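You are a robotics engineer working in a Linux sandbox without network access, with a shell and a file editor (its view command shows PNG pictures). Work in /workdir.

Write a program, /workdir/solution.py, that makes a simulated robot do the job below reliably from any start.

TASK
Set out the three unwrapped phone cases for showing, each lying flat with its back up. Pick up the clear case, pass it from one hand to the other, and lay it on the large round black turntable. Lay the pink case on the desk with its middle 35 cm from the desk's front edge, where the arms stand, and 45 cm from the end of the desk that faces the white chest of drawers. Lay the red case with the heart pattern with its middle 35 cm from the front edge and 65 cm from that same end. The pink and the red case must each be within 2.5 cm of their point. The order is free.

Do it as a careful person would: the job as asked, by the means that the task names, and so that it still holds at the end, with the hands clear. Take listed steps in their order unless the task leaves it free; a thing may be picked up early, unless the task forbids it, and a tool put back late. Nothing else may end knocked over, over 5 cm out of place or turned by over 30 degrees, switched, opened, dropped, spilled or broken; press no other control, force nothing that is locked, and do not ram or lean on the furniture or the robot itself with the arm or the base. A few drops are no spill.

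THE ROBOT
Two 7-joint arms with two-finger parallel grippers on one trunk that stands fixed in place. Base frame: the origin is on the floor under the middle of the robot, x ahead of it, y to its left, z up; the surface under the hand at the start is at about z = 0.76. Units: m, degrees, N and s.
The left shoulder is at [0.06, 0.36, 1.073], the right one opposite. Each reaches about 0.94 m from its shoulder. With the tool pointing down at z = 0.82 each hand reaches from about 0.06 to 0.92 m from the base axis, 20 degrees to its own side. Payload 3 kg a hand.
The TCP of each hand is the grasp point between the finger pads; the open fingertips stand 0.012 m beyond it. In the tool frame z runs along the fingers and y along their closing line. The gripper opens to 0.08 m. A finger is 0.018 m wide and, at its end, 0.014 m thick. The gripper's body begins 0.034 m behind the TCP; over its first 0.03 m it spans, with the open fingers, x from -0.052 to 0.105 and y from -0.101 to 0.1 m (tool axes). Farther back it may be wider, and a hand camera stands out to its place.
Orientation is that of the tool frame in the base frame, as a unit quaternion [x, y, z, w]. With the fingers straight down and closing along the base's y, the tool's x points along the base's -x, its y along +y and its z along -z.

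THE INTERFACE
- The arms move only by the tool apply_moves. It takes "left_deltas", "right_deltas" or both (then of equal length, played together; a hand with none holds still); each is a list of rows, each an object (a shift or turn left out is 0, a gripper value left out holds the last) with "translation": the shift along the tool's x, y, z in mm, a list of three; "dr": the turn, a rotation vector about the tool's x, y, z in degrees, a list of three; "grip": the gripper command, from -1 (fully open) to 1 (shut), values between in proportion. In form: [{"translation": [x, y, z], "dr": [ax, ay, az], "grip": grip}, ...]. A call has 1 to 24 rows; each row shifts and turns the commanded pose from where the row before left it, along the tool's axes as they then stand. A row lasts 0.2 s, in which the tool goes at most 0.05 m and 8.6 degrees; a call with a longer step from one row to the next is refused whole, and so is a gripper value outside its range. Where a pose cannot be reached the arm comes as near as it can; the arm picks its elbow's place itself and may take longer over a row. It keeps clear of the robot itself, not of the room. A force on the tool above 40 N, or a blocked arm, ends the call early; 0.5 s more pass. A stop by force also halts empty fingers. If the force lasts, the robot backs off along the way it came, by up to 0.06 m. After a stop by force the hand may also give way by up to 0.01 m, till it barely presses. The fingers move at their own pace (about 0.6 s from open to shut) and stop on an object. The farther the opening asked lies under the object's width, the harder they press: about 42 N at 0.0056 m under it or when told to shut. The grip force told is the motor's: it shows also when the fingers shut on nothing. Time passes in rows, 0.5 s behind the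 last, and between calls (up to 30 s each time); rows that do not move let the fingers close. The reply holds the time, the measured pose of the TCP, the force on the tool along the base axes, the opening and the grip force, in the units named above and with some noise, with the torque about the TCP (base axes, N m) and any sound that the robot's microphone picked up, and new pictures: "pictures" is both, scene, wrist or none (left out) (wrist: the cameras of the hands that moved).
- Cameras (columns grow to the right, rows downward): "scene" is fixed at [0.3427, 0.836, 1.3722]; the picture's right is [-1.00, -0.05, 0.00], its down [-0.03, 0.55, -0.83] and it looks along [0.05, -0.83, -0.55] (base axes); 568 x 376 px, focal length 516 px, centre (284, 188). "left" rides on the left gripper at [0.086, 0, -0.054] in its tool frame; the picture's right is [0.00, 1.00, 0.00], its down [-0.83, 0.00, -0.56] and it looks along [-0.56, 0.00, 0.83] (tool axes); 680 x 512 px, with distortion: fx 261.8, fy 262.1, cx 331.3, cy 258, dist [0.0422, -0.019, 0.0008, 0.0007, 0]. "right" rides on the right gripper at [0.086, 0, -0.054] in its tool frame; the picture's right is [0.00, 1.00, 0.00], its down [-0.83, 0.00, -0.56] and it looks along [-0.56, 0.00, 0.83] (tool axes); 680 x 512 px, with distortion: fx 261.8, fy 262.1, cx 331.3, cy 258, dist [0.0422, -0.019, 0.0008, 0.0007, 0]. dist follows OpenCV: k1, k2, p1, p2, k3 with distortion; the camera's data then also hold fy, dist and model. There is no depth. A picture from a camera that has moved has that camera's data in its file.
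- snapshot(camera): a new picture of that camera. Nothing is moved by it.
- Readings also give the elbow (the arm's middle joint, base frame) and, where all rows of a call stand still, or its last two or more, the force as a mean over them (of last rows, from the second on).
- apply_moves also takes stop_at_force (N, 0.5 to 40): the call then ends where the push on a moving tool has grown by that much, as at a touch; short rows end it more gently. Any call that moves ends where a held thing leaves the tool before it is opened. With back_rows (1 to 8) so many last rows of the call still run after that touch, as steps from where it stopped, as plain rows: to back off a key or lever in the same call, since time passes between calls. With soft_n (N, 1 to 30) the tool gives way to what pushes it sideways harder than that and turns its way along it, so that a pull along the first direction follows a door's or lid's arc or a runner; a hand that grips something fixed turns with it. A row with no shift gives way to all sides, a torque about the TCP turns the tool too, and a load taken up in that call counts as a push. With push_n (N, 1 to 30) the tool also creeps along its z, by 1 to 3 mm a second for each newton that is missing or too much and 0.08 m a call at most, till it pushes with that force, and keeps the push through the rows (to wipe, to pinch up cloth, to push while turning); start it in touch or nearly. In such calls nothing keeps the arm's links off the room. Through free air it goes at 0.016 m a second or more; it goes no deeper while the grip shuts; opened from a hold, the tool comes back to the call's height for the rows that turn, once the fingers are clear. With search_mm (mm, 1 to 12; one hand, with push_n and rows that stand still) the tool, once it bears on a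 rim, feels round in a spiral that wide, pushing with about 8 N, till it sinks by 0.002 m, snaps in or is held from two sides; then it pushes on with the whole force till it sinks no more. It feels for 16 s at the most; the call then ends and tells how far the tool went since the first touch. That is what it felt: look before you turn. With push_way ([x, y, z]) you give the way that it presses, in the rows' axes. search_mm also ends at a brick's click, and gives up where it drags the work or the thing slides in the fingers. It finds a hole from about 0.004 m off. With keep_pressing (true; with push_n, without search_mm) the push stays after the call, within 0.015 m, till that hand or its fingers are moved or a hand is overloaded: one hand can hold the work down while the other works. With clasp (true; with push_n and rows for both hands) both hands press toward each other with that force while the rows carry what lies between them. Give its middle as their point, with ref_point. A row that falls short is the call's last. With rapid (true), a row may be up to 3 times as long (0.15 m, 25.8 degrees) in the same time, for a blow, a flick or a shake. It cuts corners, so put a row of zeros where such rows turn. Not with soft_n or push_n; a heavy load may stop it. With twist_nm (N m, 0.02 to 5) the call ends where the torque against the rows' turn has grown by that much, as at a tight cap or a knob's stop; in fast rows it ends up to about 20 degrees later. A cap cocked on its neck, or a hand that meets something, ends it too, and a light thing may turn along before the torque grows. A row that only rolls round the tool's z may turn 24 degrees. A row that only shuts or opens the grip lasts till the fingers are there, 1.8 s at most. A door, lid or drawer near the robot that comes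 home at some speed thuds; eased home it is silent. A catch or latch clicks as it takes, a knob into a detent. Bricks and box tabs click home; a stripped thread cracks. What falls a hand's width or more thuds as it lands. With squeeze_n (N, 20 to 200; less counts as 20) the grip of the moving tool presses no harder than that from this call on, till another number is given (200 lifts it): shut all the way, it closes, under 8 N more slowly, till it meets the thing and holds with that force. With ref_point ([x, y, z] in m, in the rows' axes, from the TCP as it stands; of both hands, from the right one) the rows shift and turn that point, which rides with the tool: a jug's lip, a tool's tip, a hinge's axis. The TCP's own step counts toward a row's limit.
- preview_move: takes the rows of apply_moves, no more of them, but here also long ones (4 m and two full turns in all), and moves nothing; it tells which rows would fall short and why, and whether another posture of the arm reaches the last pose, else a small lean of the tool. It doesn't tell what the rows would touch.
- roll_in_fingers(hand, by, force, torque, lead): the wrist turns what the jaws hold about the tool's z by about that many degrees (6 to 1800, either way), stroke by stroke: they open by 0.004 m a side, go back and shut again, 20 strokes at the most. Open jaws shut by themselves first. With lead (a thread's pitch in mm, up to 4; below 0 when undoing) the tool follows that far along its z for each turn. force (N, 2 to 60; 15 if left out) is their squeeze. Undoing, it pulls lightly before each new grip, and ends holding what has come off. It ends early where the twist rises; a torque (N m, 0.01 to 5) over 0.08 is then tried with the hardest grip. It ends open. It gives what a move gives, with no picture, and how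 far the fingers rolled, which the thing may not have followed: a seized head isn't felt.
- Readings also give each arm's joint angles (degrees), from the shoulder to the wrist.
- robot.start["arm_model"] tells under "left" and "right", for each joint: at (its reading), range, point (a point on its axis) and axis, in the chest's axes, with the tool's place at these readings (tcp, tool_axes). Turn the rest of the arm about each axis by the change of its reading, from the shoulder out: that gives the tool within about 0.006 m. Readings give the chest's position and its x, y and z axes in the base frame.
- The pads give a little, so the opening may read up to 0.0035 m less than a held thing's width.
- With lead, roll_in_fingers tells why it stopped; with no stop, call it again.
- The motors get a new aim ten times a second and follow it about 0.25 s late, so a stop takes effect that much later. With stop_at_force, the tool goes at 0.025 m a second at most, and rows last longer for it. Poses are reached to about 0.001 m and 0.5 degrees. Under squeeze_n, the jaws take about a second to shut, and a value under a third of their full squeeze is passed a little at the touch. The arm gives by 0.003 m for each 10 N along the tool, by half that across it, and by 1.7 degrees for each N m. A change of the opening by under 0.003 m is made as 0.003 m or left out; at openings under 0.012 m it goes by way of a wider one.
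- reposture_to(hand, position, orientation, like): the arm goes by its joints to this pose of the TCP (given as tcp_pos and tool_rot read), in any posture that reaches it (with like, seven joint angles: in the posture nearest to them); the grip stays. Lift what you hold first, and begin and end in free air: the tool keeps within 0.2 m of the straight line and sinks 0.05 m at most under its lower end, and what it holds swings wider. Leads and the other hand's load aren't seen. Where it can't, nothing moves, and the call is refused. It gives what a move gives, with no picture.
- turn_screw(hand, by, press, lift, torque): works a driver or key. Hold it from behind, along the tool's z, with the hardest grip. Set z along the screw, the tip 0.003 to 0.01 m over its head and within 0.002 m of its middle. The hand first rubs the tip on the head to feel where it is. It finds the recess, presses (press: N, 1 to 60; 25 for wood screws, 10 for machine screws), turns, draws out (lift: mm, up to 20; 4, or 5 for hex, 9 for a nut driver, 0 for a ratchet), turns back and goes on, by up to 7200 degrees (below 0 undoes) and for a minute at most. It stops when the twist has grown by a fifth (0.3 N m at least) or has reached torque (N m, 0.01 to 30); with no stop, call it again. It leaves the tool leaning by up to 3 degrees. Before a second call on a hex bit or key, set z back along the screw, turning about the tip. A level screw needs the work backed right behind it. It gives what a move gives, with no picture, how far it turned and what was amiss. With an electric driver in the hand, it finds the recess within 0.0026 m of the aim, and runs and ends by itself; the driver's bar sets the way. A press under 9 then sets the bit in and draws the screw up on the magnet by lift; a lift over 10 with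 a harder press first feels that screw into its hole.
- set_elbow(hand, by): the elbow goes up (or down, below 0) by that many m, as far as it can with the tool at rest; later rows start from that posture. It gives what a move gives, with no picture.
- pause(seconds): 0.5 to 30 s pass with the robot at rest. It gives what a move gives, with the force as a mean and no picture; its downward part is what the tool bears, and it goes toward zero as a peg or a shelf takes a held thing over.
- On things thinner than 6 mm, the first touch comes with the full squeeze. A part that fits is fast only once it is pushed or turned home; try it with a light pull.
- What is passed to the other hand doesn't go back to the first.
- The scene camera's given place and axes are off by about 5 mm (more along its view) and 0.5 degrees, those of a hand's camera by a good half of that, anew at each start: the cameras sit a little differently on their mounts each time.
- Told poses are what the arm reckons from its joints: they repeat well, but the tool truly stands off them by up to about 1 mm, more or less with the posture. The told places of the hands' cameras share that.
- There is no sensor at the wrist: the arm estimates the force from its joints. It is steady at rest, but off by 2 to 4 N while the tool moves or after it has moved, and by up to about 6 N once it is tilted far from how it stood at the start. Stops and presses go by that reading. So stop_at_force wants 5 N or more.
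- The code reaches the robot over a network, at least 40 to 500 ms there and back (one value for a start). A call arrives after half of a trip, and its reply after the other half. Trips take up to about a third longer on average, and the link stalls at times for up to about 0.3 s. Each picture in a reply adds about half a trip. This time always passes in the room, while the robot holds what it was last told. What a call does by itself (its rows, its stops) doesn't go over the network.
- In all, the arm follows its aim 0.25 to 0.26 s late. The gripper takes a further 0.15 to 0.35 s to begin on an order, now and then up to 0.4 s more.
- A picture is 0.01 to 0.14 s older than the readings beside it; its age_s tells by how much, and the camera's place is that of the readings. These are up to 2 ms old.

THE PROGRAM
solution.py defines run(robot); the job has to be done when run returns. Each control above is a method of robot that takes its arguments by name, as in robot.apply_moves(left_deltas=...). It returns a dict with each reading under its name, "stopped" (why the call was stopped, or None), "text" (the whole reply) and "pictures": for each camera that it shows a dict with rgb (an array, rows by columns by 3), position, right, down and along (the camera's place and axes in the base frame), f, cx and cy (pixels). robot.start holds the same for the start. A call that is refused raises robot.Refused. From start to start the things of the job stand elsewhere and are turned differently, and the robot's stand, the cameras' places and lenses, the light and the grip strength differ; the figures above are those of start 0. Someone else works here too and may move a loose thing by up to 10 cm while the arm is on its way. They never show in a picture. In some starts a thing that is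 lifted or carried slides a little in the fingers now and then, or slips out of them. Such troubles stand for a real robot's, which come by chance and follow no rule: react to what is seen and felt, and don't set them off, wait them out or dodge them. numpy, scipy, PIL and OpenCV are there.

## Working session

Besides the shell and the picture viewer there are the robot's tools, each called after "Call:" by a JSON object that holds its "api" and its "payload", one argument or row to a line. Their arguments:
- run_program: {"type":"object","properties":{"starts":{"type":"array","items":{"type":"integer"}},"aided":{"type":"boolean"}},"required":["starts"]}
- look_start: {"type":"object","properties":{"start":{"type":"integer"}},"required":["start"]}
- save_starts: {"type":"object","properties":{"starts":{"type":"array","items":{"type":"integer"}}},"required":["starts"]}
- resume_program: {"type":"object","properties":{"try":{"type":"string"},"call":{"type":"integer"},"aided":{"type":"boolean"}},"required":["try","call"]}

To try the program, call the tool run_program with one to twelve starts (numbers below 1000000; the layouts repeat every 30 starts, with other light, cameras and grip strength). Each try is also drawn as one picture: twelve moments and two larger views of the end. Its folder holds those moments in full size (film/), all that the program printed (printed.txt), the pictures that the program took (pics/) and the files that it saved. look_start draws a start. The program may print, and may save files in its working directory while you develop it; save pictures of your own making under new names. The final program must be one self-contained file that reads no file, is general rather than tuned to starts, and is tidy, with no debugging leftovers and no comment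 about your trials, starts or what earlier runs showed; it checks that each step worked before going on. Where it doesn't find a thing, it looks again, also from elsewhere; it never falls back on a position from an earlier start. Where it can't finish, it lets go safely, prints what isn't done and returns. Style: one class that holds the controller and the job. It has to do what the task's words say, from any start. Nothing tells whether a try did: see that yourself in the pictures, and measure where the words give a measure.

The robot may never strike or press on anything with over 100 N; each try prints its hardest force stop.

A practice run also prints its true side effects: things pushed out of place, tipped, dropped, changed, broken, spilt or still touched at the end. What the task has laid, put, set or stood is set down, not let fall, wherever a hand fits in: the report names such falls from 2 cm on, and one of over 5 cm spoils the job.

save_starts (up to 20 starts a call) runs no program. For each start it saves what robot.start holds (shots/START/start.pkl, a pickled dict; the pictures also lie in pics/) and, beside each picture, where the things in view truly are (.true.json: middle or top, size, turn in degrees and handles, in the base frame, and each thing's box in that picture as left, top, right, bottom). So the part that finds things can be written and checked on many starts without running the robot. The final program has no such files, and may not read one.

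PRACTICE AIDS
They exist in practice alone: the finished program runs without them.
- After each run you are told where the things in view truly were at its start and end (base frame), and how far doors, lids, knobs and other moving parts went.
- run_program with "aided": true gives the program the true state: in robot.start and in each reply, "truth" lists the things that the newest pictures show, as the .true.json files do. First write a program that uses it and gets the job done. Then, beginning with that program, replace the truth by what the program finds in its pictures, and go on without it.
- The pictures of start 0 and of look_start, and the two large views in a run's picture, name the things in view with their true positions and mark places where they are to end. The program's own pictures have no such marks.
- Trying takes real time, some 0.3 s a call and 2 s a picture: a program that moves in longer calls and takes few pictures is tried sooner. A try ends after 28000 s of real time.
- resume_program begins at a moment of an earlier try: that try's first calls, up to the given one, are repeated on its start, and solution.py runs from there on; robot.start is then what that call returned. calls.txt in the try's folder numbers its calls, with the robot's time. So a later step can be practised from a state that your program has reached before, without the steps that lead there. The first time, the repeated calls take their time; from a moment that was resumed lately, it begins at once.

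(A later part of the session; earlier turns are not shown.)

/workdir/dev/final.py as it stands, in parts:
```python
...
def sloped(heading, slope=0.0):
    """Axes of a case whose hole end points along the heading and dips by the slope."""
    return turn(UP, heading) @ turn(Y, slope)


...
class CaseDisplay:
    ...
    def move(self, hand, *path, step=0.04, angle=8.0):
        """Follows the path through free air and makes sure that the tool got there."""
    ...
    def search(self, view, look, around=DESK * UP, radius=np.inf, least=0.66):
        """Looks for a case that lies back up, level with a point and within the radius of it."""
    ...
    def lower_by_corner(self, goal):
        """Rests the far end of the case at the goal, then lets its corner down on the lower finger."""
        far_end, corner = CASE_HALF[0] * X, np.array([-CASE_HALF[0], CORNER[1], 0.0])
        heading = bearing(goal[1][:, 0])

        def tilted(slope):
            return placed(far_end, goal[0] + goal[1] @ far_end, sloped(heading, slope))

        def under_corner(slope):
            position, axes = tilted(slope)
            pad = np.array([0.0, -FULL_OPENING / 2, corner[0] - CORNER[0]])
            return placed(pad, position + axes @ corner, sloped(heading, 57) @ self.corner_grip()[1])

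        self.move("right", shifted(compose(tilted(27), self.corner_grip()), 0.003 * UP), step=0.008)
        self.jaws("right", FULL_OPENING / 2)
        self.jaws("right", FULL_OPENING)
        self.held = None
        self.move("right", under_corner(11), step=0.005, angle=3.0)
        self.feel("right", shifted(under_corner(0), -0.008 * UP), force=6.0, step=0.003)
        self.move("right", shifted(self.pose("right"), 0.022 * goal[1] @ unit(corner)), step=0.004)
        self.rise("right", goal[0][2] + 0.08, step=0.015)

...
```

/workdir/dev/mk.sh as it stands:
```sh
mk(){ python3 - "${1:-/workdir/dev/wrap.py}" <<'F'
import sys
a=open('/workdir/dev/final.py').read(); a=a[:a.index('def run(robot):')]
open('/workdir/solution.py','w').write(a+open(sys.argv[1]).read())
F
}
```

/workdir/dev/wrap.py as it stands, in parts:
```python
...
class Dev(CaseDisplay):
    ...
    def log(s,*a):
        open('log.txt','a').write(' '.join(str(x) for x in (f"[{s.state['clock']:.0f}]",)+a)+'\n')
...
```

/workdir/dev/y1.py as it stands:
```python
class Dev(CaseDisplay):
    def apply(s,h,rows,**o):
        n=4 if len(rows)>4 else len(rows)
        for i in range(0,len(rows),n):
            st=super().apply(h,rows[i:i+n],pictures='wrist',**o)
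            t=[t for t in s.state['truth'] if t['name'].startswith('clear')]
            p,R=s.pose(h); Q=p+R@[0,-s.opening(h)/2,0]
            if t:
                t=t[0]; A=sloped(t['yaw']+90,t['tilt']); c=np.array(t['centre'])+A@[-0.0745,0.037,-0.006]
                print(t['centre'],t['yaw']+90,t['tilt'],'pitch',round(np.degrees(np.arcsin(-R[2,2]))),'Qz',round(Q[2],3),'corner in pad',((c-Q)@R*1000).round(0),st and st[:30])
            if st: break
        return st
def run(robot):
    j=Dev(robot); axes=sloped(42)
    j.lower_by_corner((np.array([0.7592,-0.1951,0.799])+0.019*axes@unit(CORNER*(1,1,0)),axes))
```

Call:
{"api": "resume_program", "payload": {
  "try": "020_start22",
  "call": 47,
  "aided": true
}}

```text
start 22: the program ran to its end; ended at 112 s after 14 calls; force stops 0; side effects: none; picture: runs/021_start22/film.png
truly, at the start (base frame, m): clear argyle phone case middle [0.347, 0.07, 0.766], turned 167.0 degrees; turntable top [0.76, -0.195, 0.799], turned -90.0 degrees; pink argyle phone case middle [0.377, -0.095, 0.766], turned -90.0 degrees; right side of the desk top [0.59, -0.05, 0.76], turned -90.0 degrees; red heart phone case middle [0.334, 0.233, 0.766], turned -90.0 degrees; desk middle [0.571, 0.45, 0.38], turned -90.0 degrees; turntable power key middle [0.682, -0.195, 0.776], slid to -0.0 (shut 0.0, open 0.002); microfibre cloth middle [0.544, -0.252, 0.761], its own corners [[0.468, -0.186, 0.761], [0.479, -0.324, 0.761], [0.616, -0.317, 0.761], [0.605, -0.18, 0.761]], 100% lying open; turntable platter middle [0.76, -0.195, 0.796], turned to -0.0 degrees (shut 0.0, open 360.0); printer 7 key middle [0.666, -0.358, 0.813], slid to -0.0 (shut 0.0, open 0.002); printer 4 key middle [0.691, -0.358,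 0.813], slid to -0.0 (shut 0.0, open 0.002); display turntable middle [0.76, -0.195, 0.775], turned -90.0 degrees; printer 1 key middle [0.716, -0.358, 0.813], slid to -0.0 (shut 0.0, open 0.002); printer 8 key middle [0.666, -0.386, 0.813], slid to -0.0 (shut 0.0, open 0.002); printer 5 key middle [0.691, -0.386, 0.813], slid to -0.0 (shut 0.0, open 0.002); printer 2 key middle [0.716, -0.386, 0.813], slid to -0.0 (shut 0.0, open 0.002)
truly, at the end (base frame, m): clear argyle phone case middle [0.749, -0.194, 0.805], turned -50.0 degrees; turntable top [0.76, -0.195, 0.799], turned -90.0 degrees; pink argyle phone case middle [0.377, -0.095, 0.766], turned -90.0 degrees; right side of the desk top [0.59, -0.05, 0.76], turned -90.0 degrees; red heart phone case middle [0.334, 0.233, 0.766], turned -90.0 degrees; desk middle [0.571, 0.45, 0.38], turned -90.0 degrees; turntable power key middle [0.682, -0.195, 0.776], slid to -0.0 (shut 0.0, open 0.002); turntable platter middle [0.76, -0.195, 0.796], turned to -0.0 degrees (shut 0.0, open 360.0); display turntable middle [0.76, -0.195, 0.775], turned -90.0 degrees; printer 7 key middle [0.666, -0.358, 0.813], slid to -0.0 (shut 0.0, open 0.002); printer 4 key middle [0.691, -0.358, 0.813], slid to -0.0 (shut 0.0, open 0.002); printer 1 key middle [0.716, -0.358, 0.813], slid to -0.0 (shut 0.0, open 0.002); microfibre cloth middle [0.544, -0.252, 0.761], its own corners [[0.468, -0.186, 0.761], [0.479, -0.324, 0.761], [0.616, -0.317, 0.761], [0.605, -0.18, 0.761]], 100% lying open; printer 8 key middle [0.666, -0.386, 0.813], slid to -0.0 (shut 0.0, open 0.002); printer 5 key middle [0.691, -0.386, 0.813], slid to -0.0 (shut 0.0, open 0.002); printer 2 key middle [0.716, -0.386, 0.813], slid to -0.0 (shut 0.0, open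 0.002)
truly, parts that move: turntable power key slides from 0 (shut) to 2 (open) mm: -0 at the start, -0 to -0 on the way, -0 at the end; turntable platter turns from 0 (shut) to 360 (open) degrees: -0 at the start, -0 to -0 on the way, -0 at the end; printer 7 key slides from 0 (shut) to 2 (open) mm: -0 at the start, -0 to -0 on the way, -0 at the end; printer 4 key slides from 0 (shut) to 2 (open) mm: -0 at the start, -0 to -0 on the way, -0 at the end; printer 1 key slides from 0 (shut) to 2 (open) mm: -0 at the start, -0 to -0 on the way, -0 at the end; printer 8 key slides from 0 (shut) to 2 (open) mm: -0 at the start, -0 to -0 on the way, -0 at the end; printer 5 key slides from 0 (shut) to 2 (open) mm: -0 at the start, -0 to -0 on the way, -0 at the end; printer 2 key slides from 0 (shut) to 2 (open) mm: -0 at the start, -0 to -0 on the way, -0 at the end
[0.747, -0.194, 0.841] 42.0 28 pitch 27 Qz 0.87 corner in pad [ 1. -1. -3.] None
[0.744, -0.196, 0.834] 42.0 23 pitch 27 Qz 0.857 corner in pad [ 2. -0. -2.] None
[0.741, -0.199, 0.825] 42.0 16 pitch 27 Qz 0.839 corner in pad [ 1.  1. -0.] None
[0.743, -0.198, 0.821] 41.0 13 pitch 39 Qz 0.833 corner in pad [1. 1. 3.] None
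[0.746, -0.195, 0.816] 41.0 9 pitch 51 Qz 0.828 corner in pad [2. 0. 9.] None
[0.749, -0.194, 0.805] 40.0 0 pitch 57 Qz 0.827 corner in pad [ 2. -9. 27.] None
[0.749, -0.194, 0.805] 40.0 0 pitch 57 Qz 0.816 corner in pad [ 1. -2. 19.] None
[0.749, -0.194, 0.805] 40.0 0 pitch 57 Qz 0.805 corner in pad [ 2.  5. 10.] None
[0.749, -0.194, 0.805] 40.0 0 pitch 57 Qz 0.793 corner in pad [ 1. 12.  1.] None
[0.749, -0.194, 0.805] 40.0 0 pitch 57 Qz 0.791 corner in pad [ 1. 13. -1.] None
[0.749, -0.194, 0.805] 40.0 0 pitch 57 Qz 0.791 corner in pad [-5. 25.  6.] None
[0.749, -0.194, 0.805] 40.0 0 pitch 57 Qz 0.791 corner in pad [-9. 30. 10.] None
[0.749, -0.194, 0.805] 40.0 0 pitch 57 Qz 0.843 corner in pad [-9.  2. 54.] None
[0.749, -0.194, 0.805] 40.0 0 pitch 57 Qz 0.856 corner in pad [-8. -6. 65.] None
```

```bash
cd /workdir/dev; python3 - <<'E'
s=open('final.py').read()
s=s.replace("def under_corner(slope):","def under_corner(slope, pitch):").replace("sloped(heading, 57) @","sloped(heading, pitch) @")
s=s.replace('''self.move("right", under_corner(11), step=0.005, angle=3.0)''','''self.move("right", under_corner(7, 33), under_corner(4, 55), step=0.005, angle=3.0)''')
s=s.replace("under_corner(0), -0.008","under_corner(0, 55), -0.008")
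open('final.py','w').write(s)
E
. ./mk.sh; mk y1.py
```

```text
(no output)
```

Call:
{"api": "resume_program", "payload": {
  "try": "020_start22",
  "call": 47,
  "aided": true
}}

```text
start 22: the program ran to its end; ended at 111 s after 13 calls; force stops 0; side effects: none; picture: runs/022_start22/film.png
truly, at the start (base frame, m): clear argyle phone case middle [0.347, 0.07, 0.766], turned 167.0 degrees; turntable top [0.76, -0.195, 0.799], turned -90.0 degrees; pink argyle phone case middle [0.377, -0.095, 0.766], turned -90.0 degrees; right side of the desk top [0.59, -0.05, 0.76], turned -90.0 degrees; red heart phone case middle [0.334, 0.233, 0.766], turned -90.0 degrees; desk middle [0.571, 0.45, 0.38], turned -90.0 degrees; turntable power key middle [0.682, -0.195, 0.776], slid to -0.0 (shut 0.0, open 0.002); microfibre cloth middle [0.544, -0.252, 0.761], its own corners [[0.468, -0.186, 0.761], [0.479, -0.324, 0.761], [0.616, -0.317, 0.761], [0.605, -0.18, 0.761]], 100% lying open; turntable platter middle [0.76, -0.195, 0.796], turned to -0.0 degrees (shut 0.0, open 360.0); printer 7 key middle [0.666, -0.358, 0.813], slid to -0.0 (shut 0.0, open 0.002); printer 4 key middle [0.691, -0.358, 0.813], slid to -0.0 (shut 0.0, open 0.002); display turntable middle [0.76, -0.195, 0.775], turned -90.0 degrees; printer 1 key middle [0.716, -0.358, 0.813], slid to -0.0 (shut 0.0, open 0.002); printer 8 key middle [0.666, -0.386, 0.813], slid to -0.0 (shut 0.0, open 0.002); printer 5 key middle [0.691, -0.386, 0.813], slid to -0.0 (shut 0.0, open 0.002); printer 2 key middle [0.716, -0.386, 0.813], slid to -0.0 (shut 0.0, open 0.002)
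truly, at the end (base frame, m): clear argyle phone case middle [0.748, -0.194, 0.805], turned -50.0 degrees; turntable top [0.76, -0.195, 0.799], turned -90.0 degrees; pink argyle phone case middle [0.377, -0.095, 0.766], turned -90.0 degrees; right side of the desk top [0.59, -0.05, 0.76], turned -90.0 degrees; red heart phone case middle [0.334, 0.233, 0.766], turned -90.0 degrees; desk middle [0.571, 0.45, 0.38], turned -90.0 degrees; turntable power key middle [0.682, -0.195, 0.776], slid to -0.0 (shut 0.0, open 0.002); turntable platter middle [0.76, -0.195, 0.796], turned to -0.0 degrees (shut 0.0, open 360.0); display turntable middle [0.76, -0.195, 0.775], turned -90.0 degrees; printer 7 key middle [0.666, -0.358, 0.813], slid to -0.0 (shut 0.0, open 0.002); printer 4 key middle [0.691, -0.358, 0.813], slid to -0.0 (shut 0.0, open 0.002); printer 1 key middle [0.716, -0.358, 0.813], slid to -0.0 (shut 0.0, open 0.002); microfibre cloth middle [0.544, -0.252, 0.761], its own corners [[0.468, -0.186, 0.761], [0.479, -0.324, 0.761], [0.616, -0.317, 0.761], [0.605, -0.18, 0.761]], 100% lying open; printer 8 key middle [0.666, -0.386, 0.813], slid to -0.0 (shut 0.0, open 0.002); printer 5 key middle [0.691, -0.386, 0.813], slid to -0.0 (shut 0.0, open 0.002); printer 2 key middle [0.716, -0.386, 0.813], slid to -0.0 (shut 0.0, open 0.002)
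truly, parts that move: turntable power key slides from 0 (shut) to 2 (open) mm: -0 at the start, -0 to -0 on the way, -0 at the end; turntable platter turns from 0 (shut) to 360 (open) degrees: -0 at the start, -0 to -0 on the way, -0 at the end; printer 7 key slides from 0 (shut) to 2 (open) mm: -0 at the start, -0 to -0 on the way, -0 at the end; printer 4 key slides from 0 (shut) to 2 (open) mm: -0 at the start, -0 to -0 on the way, -0 at the end; printer 1 key slides from 0 (shut) to 2 (open) mm: -0 at the start, -0 to -0 on the way, -0 at the end; printer 8 key slides from 0 (shut) to 2 (open) mm: -0 at the start, -0 to -0 on the way, -0 at the end; printer 5 key slides from 0 (shut) to 2 (open) mm: -0 at the start, -0 to -0 on the way, -0 at the end; printer 2 key slides from 0 (shut) to 2 (open) mm: -0 at the start, -0 to -0 on the way, -0 at the end
[0.747, -0.194, 0.841] 42.0 28 pitch 27 Qz 0.87 corner in pad [ 1. -0. -3.] None
[0.744, -0.196, 0.834] 42.0 23 pitch 27 Qz 0.857 corner in pad [ 2. -0. -2.] None
[0.741, -0.199, 0.825] 42.0 16 pitch 27 Qz 0.839 corner in pad [1. 1. 0.] None
[0.743, -0.198, 0.817] 41.0 10 pitch 31 Qz 0.824 corner in pad [1. 1. 1.] None
[0.745, -0.197, 0.811] 41.0 5 pitch 38 Qz 0.814 corner in pad [1. 0. 4.] None
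[0.747, -0.195, 0.807] 40.0 1 pitch 49 Qz 0.81 corner in pad [ 2.  1. 11.] None
[0.748, -0.194, 0.805] 40.0 0 pitch 55 Qz 0.808 corner in pad [ 3.  2. 13.] None
[0.748, -0.194, 0.805] 40.0 0 pitch 55 Qz 0.797 corner in pad [2. 8. 4.] None
[0.748, -0.194, 0.805] 40.0 0 pitch 55 Qz 0.789 corner in pad [ 2. 13. -2.] None
[0.748, -0.194, 0.805] 40.0 0 pitch 55 Qz 0.79 corner in pad [-4. 24.  5.] None
[0.748, -0.194, 0.805] 40.0 0 pitch 54 Qz 0.79 corner in pad [-8. 29. 10.] None
[0.748, -0.194, 0.805] 40.0 0 pitch 55 Qz 0.842 corner in pad [-8. -1. 52.] None
[0.748, -0.194, 0.805] 40.0 0 pitch 55 Qz 0.854 corner in pad [-7. -8. 63.] None
```

```bash
cd /workdir/dev; . ./mk.sh; mk; cat > summ.py <<'E'
import sys,glob,re,pickle,numpy as np
for r in sorted(glob.glob(f'/workdir/runs/{sys.argv[1]}_start*')):
    L=open(r+'/log.txt').read().split('\n')
    hov=[re.search(r'\[([\d. ]+)\]',L[i+1][6:]).group(1).split()[-1] for i,l in enumerate(L[:-1]) if ' pick ' in l and 'search' in L[i+1]]
    near=[l.split()[2] for l in L if ' near ' in l]
    stops=[l.split('|')[-1].strip() for l in L if ' stop ' in l]
    print(r.split('/')[-1],'hover',' '.join(hov),'| near',' '.join(near),'| w',' '.join(l.split()[4][3:] for l in L if 'jaws' in l and l.split()[3] in('0.0118','0.0')),'| stops',len(stops),[s for s in stops if s!='grip_bridge'])
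E
```

```text
(no output)
```

Call:
{"api": "run_program", "payload": {
  "starts": [23,24,25,26,27,28,29,6],
  "aided": true
}}

```text
start 23: the program ran to its end; ended at 222 s after 130 calls; force stops 0; side effects: none; picture: runs/023_start23/film.png
truly, at the start (base frame, m): clear argyle phone case middle [0.288, -0.03, 0.766], turned -90.0 degrees; turntable top [0.76, -0.195, 0.799], turned -90.0 degrees; pink argyle phone case middle [0.274, -0.151, 0.766], turned -90.0 degrees; right side of the desk top [0.59, -0.05, 0.76], turned -90.0 degrees; red heart phone case middle [0.242, 0.168, 0.766], turned -90.0 degrees; desk middle [0.57, 0.45, 0.38], turned -90.0 degrees; spray pump middle [0.525, -0.435, 0.891], slid to -0.0 (shut 0.0, open 0.006); microfibre cloth middle [0.544, -0.252, 0.761], its own corners [[0.468, -0.186, 0.761], [0.479, -0.323, 0.761], [0.616, -0.317, 0.761], [0.605, -0.18, 0.761]], 100% lying open; screen cleaner spray middle [0.525, -0.435, 0.819], turned -90.0 degrees; red flower phone case middle [0.715, 0.308, 0.767], turned -84.0 degrees; red flower case bag middle [0.713, 0.308, 0.767]; printer 7 key middle [0.666, -0.358, 0.813], slid to -0.0 (shut 0.0, open 0.002); printer 8 key middle [0.666, -0.386, 0.813], slid to -0.0 (shut 0.0, open 0.002); printer 4 key middle [0.691, -0.358, 0.813], slid to -0.0 (shut 0.0, open 0.002); turntable power key middle [0.682, -0.195, 0.776], slid to -0.0 (shut 0.0, open 0.002); printer 9 key middle [0.666, -0.414, 0.813], slid to -0.0 (shut 0.0, open 0.002)
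truly, at the end (base frame, m): clear argyle phone case middle [0.746, -0.197, 0.805], turned -50.0 degrees; turntable top [0.76, -0.195, 0.799], turned -90.0 degrees; pink argyle phone case middle [0.538, -0.049, 0.766], turned -90.0 degrees; right side of the desk top [0.59, -0.05, 0.76], turned -90.0 degrees; red heart phone case middle [0.539, 0.148, 0.766], turned -90.0 degrees; desk middle [0.57, 0.45, 0.38], turned -90.0 degrees; spray pump middle [0.525, -0.435, 0.891], slid to -0.0 (shut 0.0, open 0.006); screen cleaner spray middle [0.525, -0.435, 0.819], turned -90.0 degrees; printer 9 key middle [0.666, -0.414, 0.813], slid to -0.0 (shut 0.0, open 0.002); printer print key middle [0.666, -0.442, 0.813], slid to -0.0 (shut 0.0, open 0.002); printer 8 key middle [0.666, -0.386, 0.813], slid to -0.0 (shut 0.0, open 0.002); printer 7 key middle [0.666, -0.358, 0.813], slid to -0.0 (shut 0.0, open 0.002); printer 6 key middle [0.691, -0.414, 0.813], slid to -0.0 (shut 0.0, open 0.002); printer 0 key middle [0.691, -0.442, 0.813], slid to -0.0 (shut 0.0, open 0.002); printer 5 key middle [0.691, -0.386, 0.813], slid to -0.0 (shut 0.0, open 0.002); printer 4 key middle [0.691, -0.358, 0.813], slid to -0.0 (shut 0.0, open 0.002)
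truly, parts that move: spray pump slides from 0 (shut) to 6 (open) mm: -0 at the start, -0 to -0 on the way, -0 at the end; printer 7 key slides from 0 (shut) to 2 (open) mm: -0 at the start, -0 to -0 on the way, -0 at the end; printer 8 key slides from 0 (shut) to 2 (open) mm: -0 at the start, -0 to -0 on the way, -0 at the end; printer 4 key slides from 0 (shut) to 2 (open) mm: -0 at the start, -0 to -0 on the way, -0 at the end; turntable power key slides from 0 (shut) to 2 (open) mm: -0 at the start, -0 to -0 on the way, -0 at the end; printer 9 key slides from 0 (shut) to 2 (open) mm: -0 at the start, -0 to -0 on the way, -0 at the end; printer 5 key slides from 0 (shut) to 2 (open) mm: -0 at the start, -0 to -0 on the way, -0 at the end; printer 1 key slides from 0 (shut) to 2 (open) mm: -0 at the start, -0 to -0 on the way, -0 at the end
The clear case: the finger did not meet it.
The pink case: it is no longer under the finger.
All three cases are set out.

start 24: the program ran to its end; ended at 185 s after 114 calls; force stops 0; side effects: none; picture: runs/023_start24/film.png
truly, at the start (base frame, m): clear argyle phone case middle [0.378, 0.085, 0.766], turned 97.0 degrees; turntable top [0.76, -0.145, 0.799], turned -90.0 degrees; pink argyle phone case middle [0.323, -0.103, 0.766], turned -90.0 degrees; right side of the desk top [0.59, 0.0, 0.76], turned -90.0 degrees; red heart phone case middle [0.389, 0.226, 0.766], turned -90.0 degrees; desk middle [0.57, 0.5, 0.38], turned -90.0 degrees; microfibre cloth middle [0.544, -0.202, 0.761], its own corners [[0.468, -0.136, 0.761], [0.479, -0.273, 0.761], [0.616, -0.267, 0.761], [0.605, -0.13, 0.761]], 100% lying open; turntable power key middle [0.682, -0.145, 0.776], slid to -0.0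 (shut 0.0, open 0.002); printer 7 key middle [0.666, -0.308, 0.813], slid to -0.0 (shut 0.0, open 0.002); red flower phone case middle [0.715, 0.358, 0.767], turned -84.0 degrees; red flower case bag middle [0.713, 0.358, 0.767]; printer 4 key middle [0.691, -0.308, 0.813], slid to -0.0 (shut 0.0, open 0.002); turntable platter middle [0.76, -0.145, 0.796], turned to -0.0 degrees (shut 0.0, open 360.0); printer 8 key middle [0.666, -0.336, 0.813], slid to -0.0 (shut 0.0, open 0.002); volume up key middle [0.493, 0.471, 0.764], slid to -0.0 (shut 0.0, open 0.001); printer 1 key middle [0.716, -0.308, 0.813], slid to -0.0 (shut 0.0, open 0.002)
truly, at the end (base frame, m): clear argyle phone case middle [0.746, -0.143, 0.805], turned -49.0 degrees; turntable top [0.76, -0.145, 0.799], turned -90.0 degrees; pink argyle phone case middle [0.535, -0.001, 0.766], turned -90.0 degrees; right side of the desk top [0.59, 0.0, 0.76], turned -90.0 degrees; red heart phone case middle [0.535, 0.201, 0.766], turned -90.0 degrees; desk middle [0.57, 0.5, 0.38], turned -90.0 degrees; spray pump middle [0.525, -0.385, 0.891], slid to -0.0 (shut 0.0, open 0.006); screen cleaner spray middle [0.525, -0.385, 0.819], turned -90.0 degrees; printer print key middle [0.666, -0.392, 0.813], slid to -0.0 (shut 0.0, open 0.002); printer 9 key middle [0.666, -0.364, 0.813], slid to -0.0 (shut 0.0, open 0.002); printer 8 key middle [0.666, -0.336, 0.813], slid to -0.0 (shut 0.0, open 0.002); printer 0 key middle [0.691, -0.392, 0.813], slid to -0.0 (shut 0.0, open 0.002); printer 6 key middle [0.691, -0.364, 0.813], slid to -0.0 (shut 0.0, open 0.002); printer 7 key middle [0.666, -0.308, 0.813], slid to -0.0 (shut 0.0, open 0.002); printer 5 key middle [0.691, -0.336, 0.813], slid to -0.0 (shut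 0.0, open 0.002); printer clear key middle [0.716, -0.392, 0.813], slid to -0.0 (shut 0.0, open 0.002)
truly, parts that move: turntable power key slides from 0 (shut) to 2 (open) mm: -0 at the start, -0 to -0 on the way, -0 at the end; printer 7 key slides from 0 (shut) to 2 (open) mm: -0 at the start, -0 to -0 on the way, -0 at the end; printer 4 key slides from 0 (shut) to 2 (open) mm: -0 at the start, -0 to -0 on the way, -0 at the end; turntable platter turns from 0 (shut) to 360 (open) degrees: -0 at the start, -0 to 0.3 on the way, 0.3 at the end; printer 8 key slides from 0 (shut) to 2 (open) mm: -0 at the start, -0 to -0 on the way, -0 at the end; volume up key slides from 0 (shut) to 1 (open) mm: -0 at the start, -0 to -0 on the way, -0 at the end; printer 1 key slides from 0 (shut) to 2 (open) mm: -0 at the start, -0 to -0 on the way, -0 at the end; printer 5 key slides from 0 (shut) to 2 (open) mm: -0 at the start, -0 to -0 on the way, -0 at the end
The clear case: it is no longer under the finger.
All three cases are set out.

start 25: the program ran to its end; ended at 195 s after 116 calls; force stops 0; side effects: none; picture: runs/023_start25/film.png
truly, at the start (base frame, m): clear argyle phone case middle [0.253, -0.08, 0.766], turned -90.0 degrees; turntable top [0.76, -0.245, 0.799], turned -90.0 degrees; pink argyle phone case middle [0.28, -0.315, 0.766], turned -90.0 degrees; right side of the desk top [0.59, -0.1, 0.76], turned -90.0 degrees; red heart phone case middle [0.307, 0.035, 0.766], turned -90.0 degrees; desk middle [0.571, 0.4, 0.38], turned -90.0 degrees; spray pump middle [0.525, -0.485, 0.891], slid to -0.0 (shut 0.0, open 0.006); red flower phone case middle [0.716, 0.258, 0.767], turned -84.0 degrees; red flower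 case bag middle [0.713, 0.257, 0.767]; microfibre cloth middle [0.544, -0.302, 0.761], its own corners [[0.468, -0.236, 0.761], [0.479, -0.374, 0.761], [0.616, -0.367, 0.761], [0.605, -0.23, 0.761]], 100% lying open; screen cleaner spray middle [0.525, -0.485, 0.819], turned -90.0 degrees; printer 7 key middle [0.666, -0.408, 0.813], slid to -0.0 (shut 0.0, open 0.002); printer 8 key middle [0.666, -0.436, 0.813], slid to -0.0 (shut 0.0, open 0.002); printer 4 key middle [0.691, -0.408, 0.813], slid to -0.0 (shut 0.0, open 0.002); printer 9 key middle [0.666, -0.464, 0.813], slid to -0.0 (shut 0.0, open 0.002); printer 5 key middle [0.691, -0.436, 0.813], slid to -0.0 (shut 0.0, open 0.002)
truly, at the end (base frame, m): clear argyle phone case middle [0.749, -0.246, 0.805], turned -50.0 degrees; turntable top [0.76, -0.245, 0.799], turned -90.0 degrees; pink argyle phone case middle [0.542, -0.096, 0.766], turned -90.0 degrees; right side of the desk top [0.59, -0.1, 0.76], turned -90.0 degrees; red heart phone case middle [0.542, 0.105, 0.766], turned -90.0 degrees; desk middle [0.571, 0.4, 0.38], turned -90.0 degrees; spray pump middle [0.525, -0.485, 0.891], slid to -0.0 (shut 0.0, open 0.006); screen cleaner spray middle [0.525, -0.485, 0.819], turned -90.0 degrees; printer 7 key middle [0.666, -0.408, 0.813], slid to -0.0 (shut 0.0, open 0.002); printer 8 key middle [0.666, -0.436, 0.813], slid to -0.0 (shut 0.0, open 0.002); printer 9 key middle [0.666, -0.464, 0.813], slid to -0.0 (shut 0.0, open 0.002); printer print key middle [0.666, -0.492, 0.813], slid to -0.0 (shut 0.0, open 0.002); printer 4 key middle [0.691, -0.408, 0.813], slid to -0.0 (shut 0.0, open 0.002); printer 5 key middle [0.691, -0.436, 0.813], slid to -0.0 (shut 0.0, open 0.002); printer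 6 key middle [0.691, -0.464, 0.813], slid to -0.0 (shut 0.0, open 0.002); printer 0 key middle [0.691, -0.492, 0.813], slid to -0.0 (shut 0.0, open 0.002)
truly, parts that move: spray pump slides from 0 (shut) to 6 (open) mm: -0 at the start, -0 to -0 on the way, -0 at the end; printer 7 key slides from 0 (shut) to 2 (open) mm: -0 at the start, -0 to -0 on the way, -0 at the end; printer 8 key slides from 0 (shut) to 2 (open) mm: -0 at the start, -0 to -0 on the way, -0 at the end; printer 4 key slides from 0 (shut) to 2 (open) mm: -0 at the start, -0 to -0 on the way, -0 at the end; printer 9 key slides from 0 (shut) to 2 (open) mm: -0 at the start, -0 to -0 on the way, -0 at the end; printer 5 key slides from 0 (shut) to 2 (open) mm: -0 at the start, -0 to -0 on the way, -0 at the end; printer 1 key slides from 0 (shut) to 2 (open) mm: -0 at the start, -0 to -0 on the way, -0 at the end; turntable power key slides from 0 (shut) to 2 (open) mm: -0 at the start, -0 to -0 on the way, -0 at the end
The clear case: it is no longer under the finger.
All three cases are set out.

start 26: the program ran to its end; ended at 200 s after 105 calls; force stops 0; side effects: none; picture: runs/023_start26/film.png
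truly, at the start (base frame, m): clear argyle phone case middle [0.347, 0.16, 0.766], turned -78.0 degrees; turntable top [0.81, -0.195, 0.799], turned -90.0 degrees; pink argyle phone case middle [0.369, 0.006, 0.766], turned -90.0 degrees; right side of the desk top [0.64, -0.05, 0.76], turned -90.0 degrees; red heart phone case middle [0.33, 0.29, 0.766], turned -90.0 degrees; desk middle [0.621, 0.45, 0.38], turned -90.0 degrees; spray pump middle [0.575, -0.435, 0.891], slid to -0.0 (shut 0.0, open 0.006); turntable power key middle [0.732, -0.195, 0.776], slid to -0.0 (shut 0.0, open 0.002); printer 7 key middle [0.716, -0.358, 0.813], slid to -0.0 (shut 0.0, open 0.002); microfibre cloth middle [0.594, -0.252, 0.761], its own corners [[0.518, -0.186, 0.761], [0.529, -0.324, 0.761], [0.666, -0.317, 0.761], [0.655, -0.18, 0.761]], 100% lying open; printer 4 key middle [0.741, -0.358, 0.813], slid to -0.0 (shut 0.0, open 0.002); printer 8 key middle [0.716, -0.386, 0.813], slid to -0.0 (shut 0.0, open 0.002); turntable platter middle [0.81, -0.195, 0.796], turned to -0.0 degrees (shut 0.0, open 360.0); printer 1 key middle [0.766, -0.358, 0.813], slid to -0.0 (shut 0.0, open 0.002); printer 5 key middle [0.741, -0.386, 0.813], slid to -0.0 (shut 0.0, open 0.002); printer 2 key middle [0.766, -0.386, 0.813], slid to -0.0 (shut 0.0, open 0.002)
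truly, at the end (base frame, m): clear argyle phone case middle [0.799, -0.199, 0.805], turned -51.0 degrees; turntable top [0.81, -0.195, 0.799], turned -89.0 degrees; pink argyle phone case middle [0.588, -0.053, 0.766], turned -90.0 degrees; right side of the desk top [0.64, -0.05, 0.76], turned -90.0 degrees; red heart phone case middle [0.587, 0.149, 0.766], turned -90.0 degrees; desk middle [0.621, 0.45, 0.38], turned -90.0 degrees; spray pump middle [0.575, -0.435, 0.891], slid to -0.0 (shut 0.0, open 0.006); screen cleaner spray middle [0.575, -0.435, 0.819], turned -90.0 degrees; printer 9 key middle [0.716, -0.414, 0.813], slid to -0.0 (shut 0.0, open 0.002); printer print key middle [0.716, -0.442, 0.813], slid to -0.0 (shut 0.0, open 0.002); printer 8 key middle [0.716, -0.386, 0.813], slid to -0.0 (shut 0.0, open 0.002); printer 7 key middle [0.716, -0.358, 0.813], slid to -0.0 (shut 0.0, open 0.002); printer 6 key middle [0.741, -0.414, 0.813], slid to -0.0 (shut 0.0, open 0.002); printer 0 key middle [0.741, -0.442, 0.813], slid to -0.0 (shut 0.0, open 0.002); printer 5 key middle [0.741, -0.386, 0.813], slid to -0.0 (shut 0.0, open 0.002); printer 4 key middle [0.741, -0.358, 0.813], slid to -0.0 (shut 0.0, open 0.002)
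truly, parts that move: spray pump slides from 0 (shut) to 6 (open) mm: -0 at the start, -0 to -0 on the way, -0 at the end; turntable power key slides from 0 (shut) to 2 (open) mm: -0 at the start, -0 to -0 on the way, -0 at the end; printer 7 key slides from 0 (shut) to 2 (open) mm: -0 at the start, -0 to -0 on the way, -0 at the end; printer 4 key slides from 0 (shut) to 2 (open) mm: -0 at the start, -0 to -0 on the way, -0 at the end; printer 8 key slides from 0 (shut) to 2 (open) mm: -0 at the start, -0 to -0 on the way, -0 at the end; turntable platter turns from 0 (shut) to 360 (open) degrees: -0 at the start, -0 to 0.9 on the way, 0.7 at the end; printer 1 key slides from 0 (shut) to 2 (open) mm: -0 at the start, -0 to -0 on the way, -0 at the end; printer 5 key slides from 0 (shut) to 2 (open) mm: -0 at the start, -0 to -0 on the way, -0 at the end
All three cases are set out.

start 27: the program ran to its end; ended at 195 s after 116 calls; force stops 0; side effects: none; picture: runs/023_start27/film.png
truly, at the start (base frame, m): clear argyle phone case middle [0.265, -0.036, 0.766], turned 71.0 degrees; turntable top [0.76, -0.195, 0.799], turned -90.0 degrees; pink argyle phone case middle [0.321, -0.178, 0.766], turned -90.0 degrees; right side of the desk top [0.59, -0.05, 0.76], turned -90.0 degrees; red heart phone case middle [0.261, 0.176, 0.766], turned -90.0 degrees; desk middle [0.571, 0.45, 0.38], turned -90.0 degrees; spray pump middle [0.525, -0.435, 0.891], slid to -0.0 (shut 0.0, open 0.006); volume up key middle [0.461, 0.359, 0.764], slid to -0.0 (shut 0.0, open 0.001); volume down key middle [0.449, 0.359, 0.764], slid to -0.0 (shut 0.0, open 0.001); phone middle [0.418, 0.4, 0.765], turned -90.0 degrees; screen cleaner spray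 middle [0.525, -0.435, 0.819], turned -90.0 degrees; microfibre cloth middle [0.544, -0.252, 0.761], its own corners [[0.468, -0.186, 0.761], [0.479, -0.324, 0.761], [0.616, -0.317, 0.761], [0.605, -0.18, 0.761]], 100% lying open; printer 7 key middle [0.666, -0.358, 0.813], slid to -0.0 (shut 0.0, open 0.002); printer 8 key middle [0.666, -0.386, 0.813], slid to -0.0 (shut 0.0, open 0.002); printer 4 key middle [0.691, -0.358, 0.813], slid to -0.0 (shut 0.0, open 0.002); printer 9 key middle [0.666, -0.414, 0.813], slid to -0.0 (shut 0.0, open 0.002)
truly, at the end (base frame, m): clear argyle phone case middle [0.748, -0.195, 0.805], turned -50.0 degrees; turntable top [0.76, -0.195, 0.799], turned -90.0 degrees; pink argyle phone case middle [0.539, -0.051, 0.766], turned -90.0 degrees; right side of the desk top [0.59, -0.05, 0.76], turned -90.0 degrees; red heart phone case middle [0.541, 0.15, 0.766], turned -91.0 degrees; desk middle [0.571, 0.45, 0.38], turned -90.0 degrees; spray pump middle [0.525, -0.435, 0.891], slid to -0.0 (shut 0.0, open 0.006); screen cleaner spray middle [0.525, -0.435, 0.819], turned -90.0 degrees; printer 9 key middle [0.666, -0.414, 0.813], slid to -0.0 (shut 0.0, open 0.002); printer print key middle [0.666, -0.442, 0.813], slid to -0.0 (shut 0.0, open 0.002); printer 8 key middle [0.666, -0.386, 0.813], slid to -0.0 (shut 0.0, open 0.002); printer 7 key middle [0.666, -0.358, 0.813], slid to -0.0 (shut 0.0, open 0.002); printer 6 key middle [0.691, -0.414, 0.813], slid to -0.0 (shut 0.0, open 0.002); printer 0 key middle [0.691, -0.442, 0.813], slid to -0.0 (shut 0.0, open 0.002); printer 5 key middle [0.691, -0.386, 0.813], slid to -0.0 (shut 0.0, open 0.002); printer 4 key middle [0.691, -0.358, 0.813], slid to -0.0 (shut 0.0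, open 0.002)
truly, parts that move: spray pump slides from 0 (shut) to 6 (open) mm: -0 at the start, -0 to -0 on the way, -0 at the end; volume up key slides from 0 (shut) to 1 (open) mm: -0 at the start, -0 to -0 on the way, -0 at the end; volume down key slides from 0 (shut) to 1 (open) mm: -0 at the start, -0 to -0 on the way, -0 at the end; printer 7 key slides from 0 (shut) to 2 (open) mm: -0 at the start, -0 to -0 on the way, -0 at the end; printer 8 key slides from 0 (shut) to 2 (open) mm: -0 at the start, -0 to -0 on the way, -0 at the end; printer 4 key slides from 0 (shut) to 2 (open) mm: -0 at the start, -0 to -0 on the way, -0 at the end; printer 9 key slides from 0 (shut) to 2 (open) mm: -0 at the start, -0 to -0 on the way, -0 at the end; printer 5 key slides from 0 (shut) to 2 (open) mm: -0 at the start, -0 to -0 on the way, -0 at the end
The clear case: it is no longer under the finger.
All three cases are set out.

start 28: the program ran to its end; ended at 219 s after 103 calls; force stops 0; side effects: none; picture: runs/023_start28/film.png
truly, at the start (base frame, m): clear argyle phone case middle [0.29, 0.027, 0.766], turned -176.0 degrees; turntable top [0.76, -0.195, 0.799], turned -90.0 degrees; pink argyle phone case middle [0.247, -0.136, 0.766], turned -90.0 degrees; right side of the desk top [0.59, -0.05, 0.76], turned -90.0 degrees; red heart phone case middle [0.254, 0.2, 0.766], turned -90.0 degrees; desk middle [0.571, 0.45, 0.38], turned -90.0 degrees; spray pump middle [0.525, -0.435, 0.891], slid to -0.0 (shut 0.0, open 0.006); microfibre cloth middle [0.544, -0.252, 0.761], its own corners [[0.468, -0.186, 0.761], [0.479, -0.324, 0.761], [0.616, -0.317, 0.761], [0.605, -0.18, 0.761]], 100% lying open; printer 7 key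 middle [0.666, -0.358, 0.813], slid to -0.0 (shut 0.0, open 0.002); turntable power key middle [0.682, -0.195, 0.776], slid to -0.0 (shut 0.0, open 0.002); printer 4 key middle [0.691, -0.358, 0.813], slid to -0.0 (shut 0.0, open 0.002); printer 8 key middle [0.666, -0.386, 0.813], slid to -0.0 (shut 0.0, open 0.002); screen cleaner spray middle [0.525, -0.435, 0.819], turned -90.0 degrees; printer 1 key middle [0.716, -0.358, 0.813], slid to -0.0 (shut 0.0, open 0.002); printer 5 key middle [0.691, -0.386, 0.813], slid to -0.0 (shut 0.0, open 0.002); printer 9 key middle [0.666, -0.414, 0.813], slid to -0.0 (shut 0.0, open 0.002)
truly, at the end (base frame, m): clear argyle phone case middle [0.749, -0.198, 0.805], turned -50.0 degrees; turntable top [0.76, -0.195, 0.799], turned -90.0 degrees; pink argyle phone case middle [0.536, -0.048, 0.766], turned -89.0 degrees; right side of the desk top [0.59, -0.05, 0.76], turned -90.0 degrees; red heart phone case middle [0.535, 0.154, 0.766], turned -90.0 degrees; desk middle [0.571, 0.45, 0.38], turned -90.0 degrees; spray pump middle [0.525, -0.435, 0.891], slid to -0.0 (shut 0.0, open 0.006); screen cleaner spray middle [0.525, -0.435, 0.819], turned -90.0 degrees; printer 9 key middle [0.666, -0.414, 0.813], slid to -0.0 (shut 0.0, open 0.002); printer print key middle [0.666, -0.442, 0.813], slid to -0.0 (shut 0.0, open 0.002); printer 8 key middle [0.666, -0.386, 0.813], slid to -0.0 (shut 0.0, open 0.002); printer 7 key middle [0.666, -0.358, 0.813], slid to -0.0 (shut 0.0, open 0.002); printer 6 key middle [0.691, -0.414, 0.813], slid to -0.0 (shut 0.0, open 0.002); printer 0 key middle [0.691, -0.442, 0.813], slid to -0.0 (shut 0.0, open 0.002); printer 5 key middle [0.691, -0.386, 0.813], slid to -0.0 (shut 0.0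, open 0.002); printer 4 key middle [0.691, -0.358, 0.813], slid to -0.0 (shut 0.0, open 0.002)
truly, parts that move: spray pump slides from 0 (shut) to 6 (open) mm: -0 at the start, -0 to -0 on the way, -0 at the end; printer 7 key slides from 0 (shut) to 2 (open) mm: -0 at the start, -0 to -0 on the way, -0 at the end; turntable power key slides from 0 (shut) to 2 (open) mm: -0 at the start, -0 to -0 on the way, -0 at the end; printer 4 key slides from 0 (shut) to 2 (open) mm: -0 at the start, -0 to -0 on the way, -0 at the end; printer 8 key slides from 0 (shut) to 2 (open) mm: -0 at the start, -0 to -0 on the way, -0 at the end; printer 1 key slides from 0 (shut) to 2 (open) mm: -0 at the start, -0 to -0 on the way, -0 at the end; printer 5 key slides from 0 (shut) to 2 (open) mm: -0 at the start, -0 to -0 on the way, -0 at the end; printer 9 key slides from 0 (shut) to 2 (open) mm: -0 at the start, -0 to -0 on the way, -0 at the end
All three cases are set out.

start 29: the program ran to its end; ended at 182 s after 102 calls; force stops 0; side effects: none; picture: runs/023_start29/film.png
truly, at the start (base frame, m): clear argyle phone case middle [0.301, -0.03, 0.766], turned -90.0 degrees; turntable top [0.81, -0.195, 0.799], turned -90.0 degrees; pink argyle phone case middle [0.318, -0.133, 0.766], turned -90.0 degrees; right side of the desk top [0.64, -0.05, 0.76], turned -90.0 degrees; red heart phone case middle [0.315, 0.183, 0.766], turned -90.0 degrees; desk middle [0.621, 0.45, 0.38], turned -90.0 degrees; spray pump middle [0.575, -0.435, 0.891], slid to -0.0 (shut 0.0, open 0.006); microfibre cloth middle [0.594, -0.252, 0.761], its own corners [[0.518, -0.186, 0.761], [0.529, -0.323, 0.761], [0.666, -0.317, 0.761], [0.655, -0.18,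 0.761]], 100% lying open; printer 7 key middle [0.716, -0.358, 0.813], slid to -0.0 (shut 0.0, open 0.002); printer 4 key middle [0.741, -0.358, 0.813], slid to -0.0 (shut 0.0, open 0.002); printer 8 key middle [0.716, -0.386, 0.813], slid to -0.0 (shut 0.0, open 0.002); screen cleaner spray middle [0.575, -0.435, 0.819], turned -90.0 degrees; turntable power key middle [0.732, -0.195, 0.776], slid to -0.0 (shut 0.0, open 0.002); printer 5 key middle [0.741, -0.386, 0.813], slid to -0.0 (shut 0.0, open 0.002); printer 1 key middle [0.766, -0.358, 0.813], slid to -0.0 (shut 0.0, open 0.002); printer 9 key middle [0.716, -0.414, 0.813], slid to -0.0 (shut 0.0, open 0.002)
truly, at the end (base frame, m): clear argyle phone case middle [0.797, -0.196, 0.805], turned -50.0 degrees; turntable top [0.81, -0.195, 0.799], turned -90.0 degrees; pink argyle phone case middle [0.584, -0.054, 0.766], turned -90.0 degrees; right side of the desk top [0.64, -0.05, 0.76], turned -90.0 degrees; red heart phone case middle [0.585, 0.148, 0.766], turned -90.0 degrees; desk middle [0.621, 0.45, 0.38], turned -90.0 degrees; spray pump middle [0.575, -0.435, 0.891], slid to -0.0 (shut 0.0, open 0.006); screen cleaner spray middle [0.575, -0.435, 0.819], turned -90.0 degrees; printer 9 key middle [0.716, -0.414, 0.813], slid to -0.0 (shut 0.0, open 0.002); printer print key middle [0.716, -0.442, 0.813], slid to -0.0 (shut 0.0, open 0.002); phone middle [0.421, 0.4, 0.765], turned -90.0 degrees; printer 8 key middle [0.716, -0.386, 0.813], slid to -0.0 (shut 0.0, open 0.002); printer 7 key middle [0.716, -0.358, 0.813], slid to -0.0 (shut 0.0, open 0.002); printer 6 key middle [0.741, -0.414, 0.813], slid to -0.0 (shut 0.0, open 0.002); printer 0 key middle [0.741, -0.442, 0.813], slid to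 -0.0 (shut 0.0, open 0.002); printer 5 key middle [0.741, -0.386, 0.813], slid to -0.0 (shut 0.0, open 0.002)
truly, parts that move: spray pump slides from 0 (shut) to 6 (open) mm: -0 at the start, -0 to -0 on the way, -0 at the end; printer 7 key slides from 0 (shut) to 2 (open) mm: -0 at the start, -0 to -0 on the way, -0 at the end; printer 4 key slides from 0 (shut) to 2 (open) mm: -0 at the start, -0 to -0 on the way, -0 at the end; printer 8 key slides from 0 (shut) to 2 (open) mm: -0 at the start, -0 to -0 on the way, -0 at the end; turntable power key slides from 0 (shut) to 2 (open) mm: -0 at the start, -0 to -0 on the way, -0 at the end; printer 5 key slides from 0 (shut) to 2 (open) mm: -0 at the start, -0 to -0 on the way, -0 at the end; printer 1 key slides from 0 (shut) to 2 (open) mm: -0 at the start, -0 to -0 on the way, -0 at the end; printer 9 key slides from 0 (shut) to 2 (open) mm: -0 at the start, -0 to -0 on the way, -0 at the end
All three cases are set out.

start 6: the program ran to its end; ended at 166 s after 102 calls; force stops 0; side effects: none; picture: runs/023_start6/film.png
truly, at the start (base frame, m): clear argyle phone case middle [0.396, 0.082, 0.766], turned -123.0 degrees; turntable top [0.76, -0.145, 0.799], turned -90.0 degrees; pink argyle phone case middle [0.347, -0.063, 0.766], turned -90.0 degrees; right side of the desk top [0.59, 0.0, 0.76], turned -90.0 degrees; red heart phone case middle [0.329, 0.236, 0.766], turned -90.0 degrees; desk middle [0.571, 0.5, 0.38], turned -90.0 degrees; turntable power key middle [0.682, -0.145, 0.776], slid to -0.0 (shut 0.0, open 0.002); printer 7 key middle [0.666, -0.308, 0.813], slid to -0.0 (shut 0.0, open 0.002); printer 4 key middle [0.691, -0.308, 0.813], slid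 to -0.0 (shut 0.0, open 0.002); spray pump middle [0.525, -0.385, 0.891], slid to -0.0 (shut 0.0, open 0.006); microfibre cloth middle [0.544, -0.202, 0.761], its own corners [[0.468, -0.136, 0.761], [0.479, -0.274, 0.761], [0.616, -0.267, 0.761], [0.605, -0.13, 0.761]], 100% lying open; turntable platter middle [0.76, -0.145, 0.796], turned to -0.0 degrees (shut 0.0, open 360.0); printer 1 key middle [0.716, -0.308, 0.813], slid to -0.0 (shut 0.0, open 0.002); printer 8 key middle [0.666, -0.336, 0.813], slid to -0.0 (shut 0.0, open 0.002); printer 5 key middle [0.691, -0.336, 0.813], slid to -0.0 (shut 0.0, open 0.002); display turntable middle [0.76, -0.145, 0.775], turned -90.0 degrees
truly, at the end (base frame, m): clear argyle phone case middle [0.748, -0.148, 0.805], turned -51.0 degrees; turntable top [0.76, -0.145, 0.799], turned -90.0 degrees; pink argyle phone case middle [0.535, 0.001, 0.766], turned -90.0 degrees; right side of the desk top [0.59, 0.0, 0.76], turned -90.0 degrees; red heart phone case middle [0.533, 0.202, 0.766], turned -89.0 degrees; desk middle [0.571, 0.5, 0.38], turned -90.0 degrees; spray pump middle [0.525, -0.385, 0.891], slid to -0.0 (shut 0.0, open 0.006); screen cleaner spray middle [0.525, -0.385, 0.819], turned -90.0 degrees; printer print key middle [0.666, -0.392, 0.813], slid to -0.0 (shut 0.0, open 0.002); printer 9 key middle [0.666, -0.364, 0.813], slid to -0.0 (shut 0.0, open 0.002); printer 8 key middle [0.666, -0.336, 0.813], slid to -0.0 (shut 0.0, open 0.002); printer 0 key middle [0.691, -0.392, 0.813], slid to -0.0 (shut 0.0, open 0.002); printer 6 key middle [0.691, -0.364, 0.813], slid to -0.0 (shut 0.0, open 0.002); printer 7 key middle [0.666, -0.308, 0.813], slid to -0.0 (shut 0.0, open 0.002); printer 5 key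 middle [0.691, -0.336, 0.813], slid to -0.0 (shut 0.0, open 0.002); printer clear key middle [0.716, -0.392, 0.813], slid to -0.0 (shut 0.0, open 0.002)
truly, parts that move: turntable power key slides from 0 (shut) to 2 (open) mm: -0 at the start, -0 to -0 on the way, -0 at the end; printer 7 key slides from 0 (shut) to 2 (open) mm: -0 at the start, -0 to -0 on the way, -0 at the end; printer 4 key slides from 0 (shut) to 2 (open) mm: -0 at the start, -0 to -0 on the way, -0 at the end; spray pump slides from 0 (shut) to 6 (open) mm: -0 at the start, -0 to -0 on the way, -0 at the end; turntable platter turns from 0 (shut) to 360 (open) degrees: -0 at the start, -0 to -0 on the way, -0 at the end; printer 1 key slides from 0 (shut) to 2 (open) mm: -0 at the start, -0 to -0 on the way, -0 at the end; printer 8 key slides from 0 (shut) to 2 (open) mm: -0 at the start, -0 to -0 on the way, -0 at the end; printer 5 key slides from 0 (shut) to 2 (open) mm: -0 at the start, -0 to -0 on the way, -0 at the end
All three cases are set out.
```

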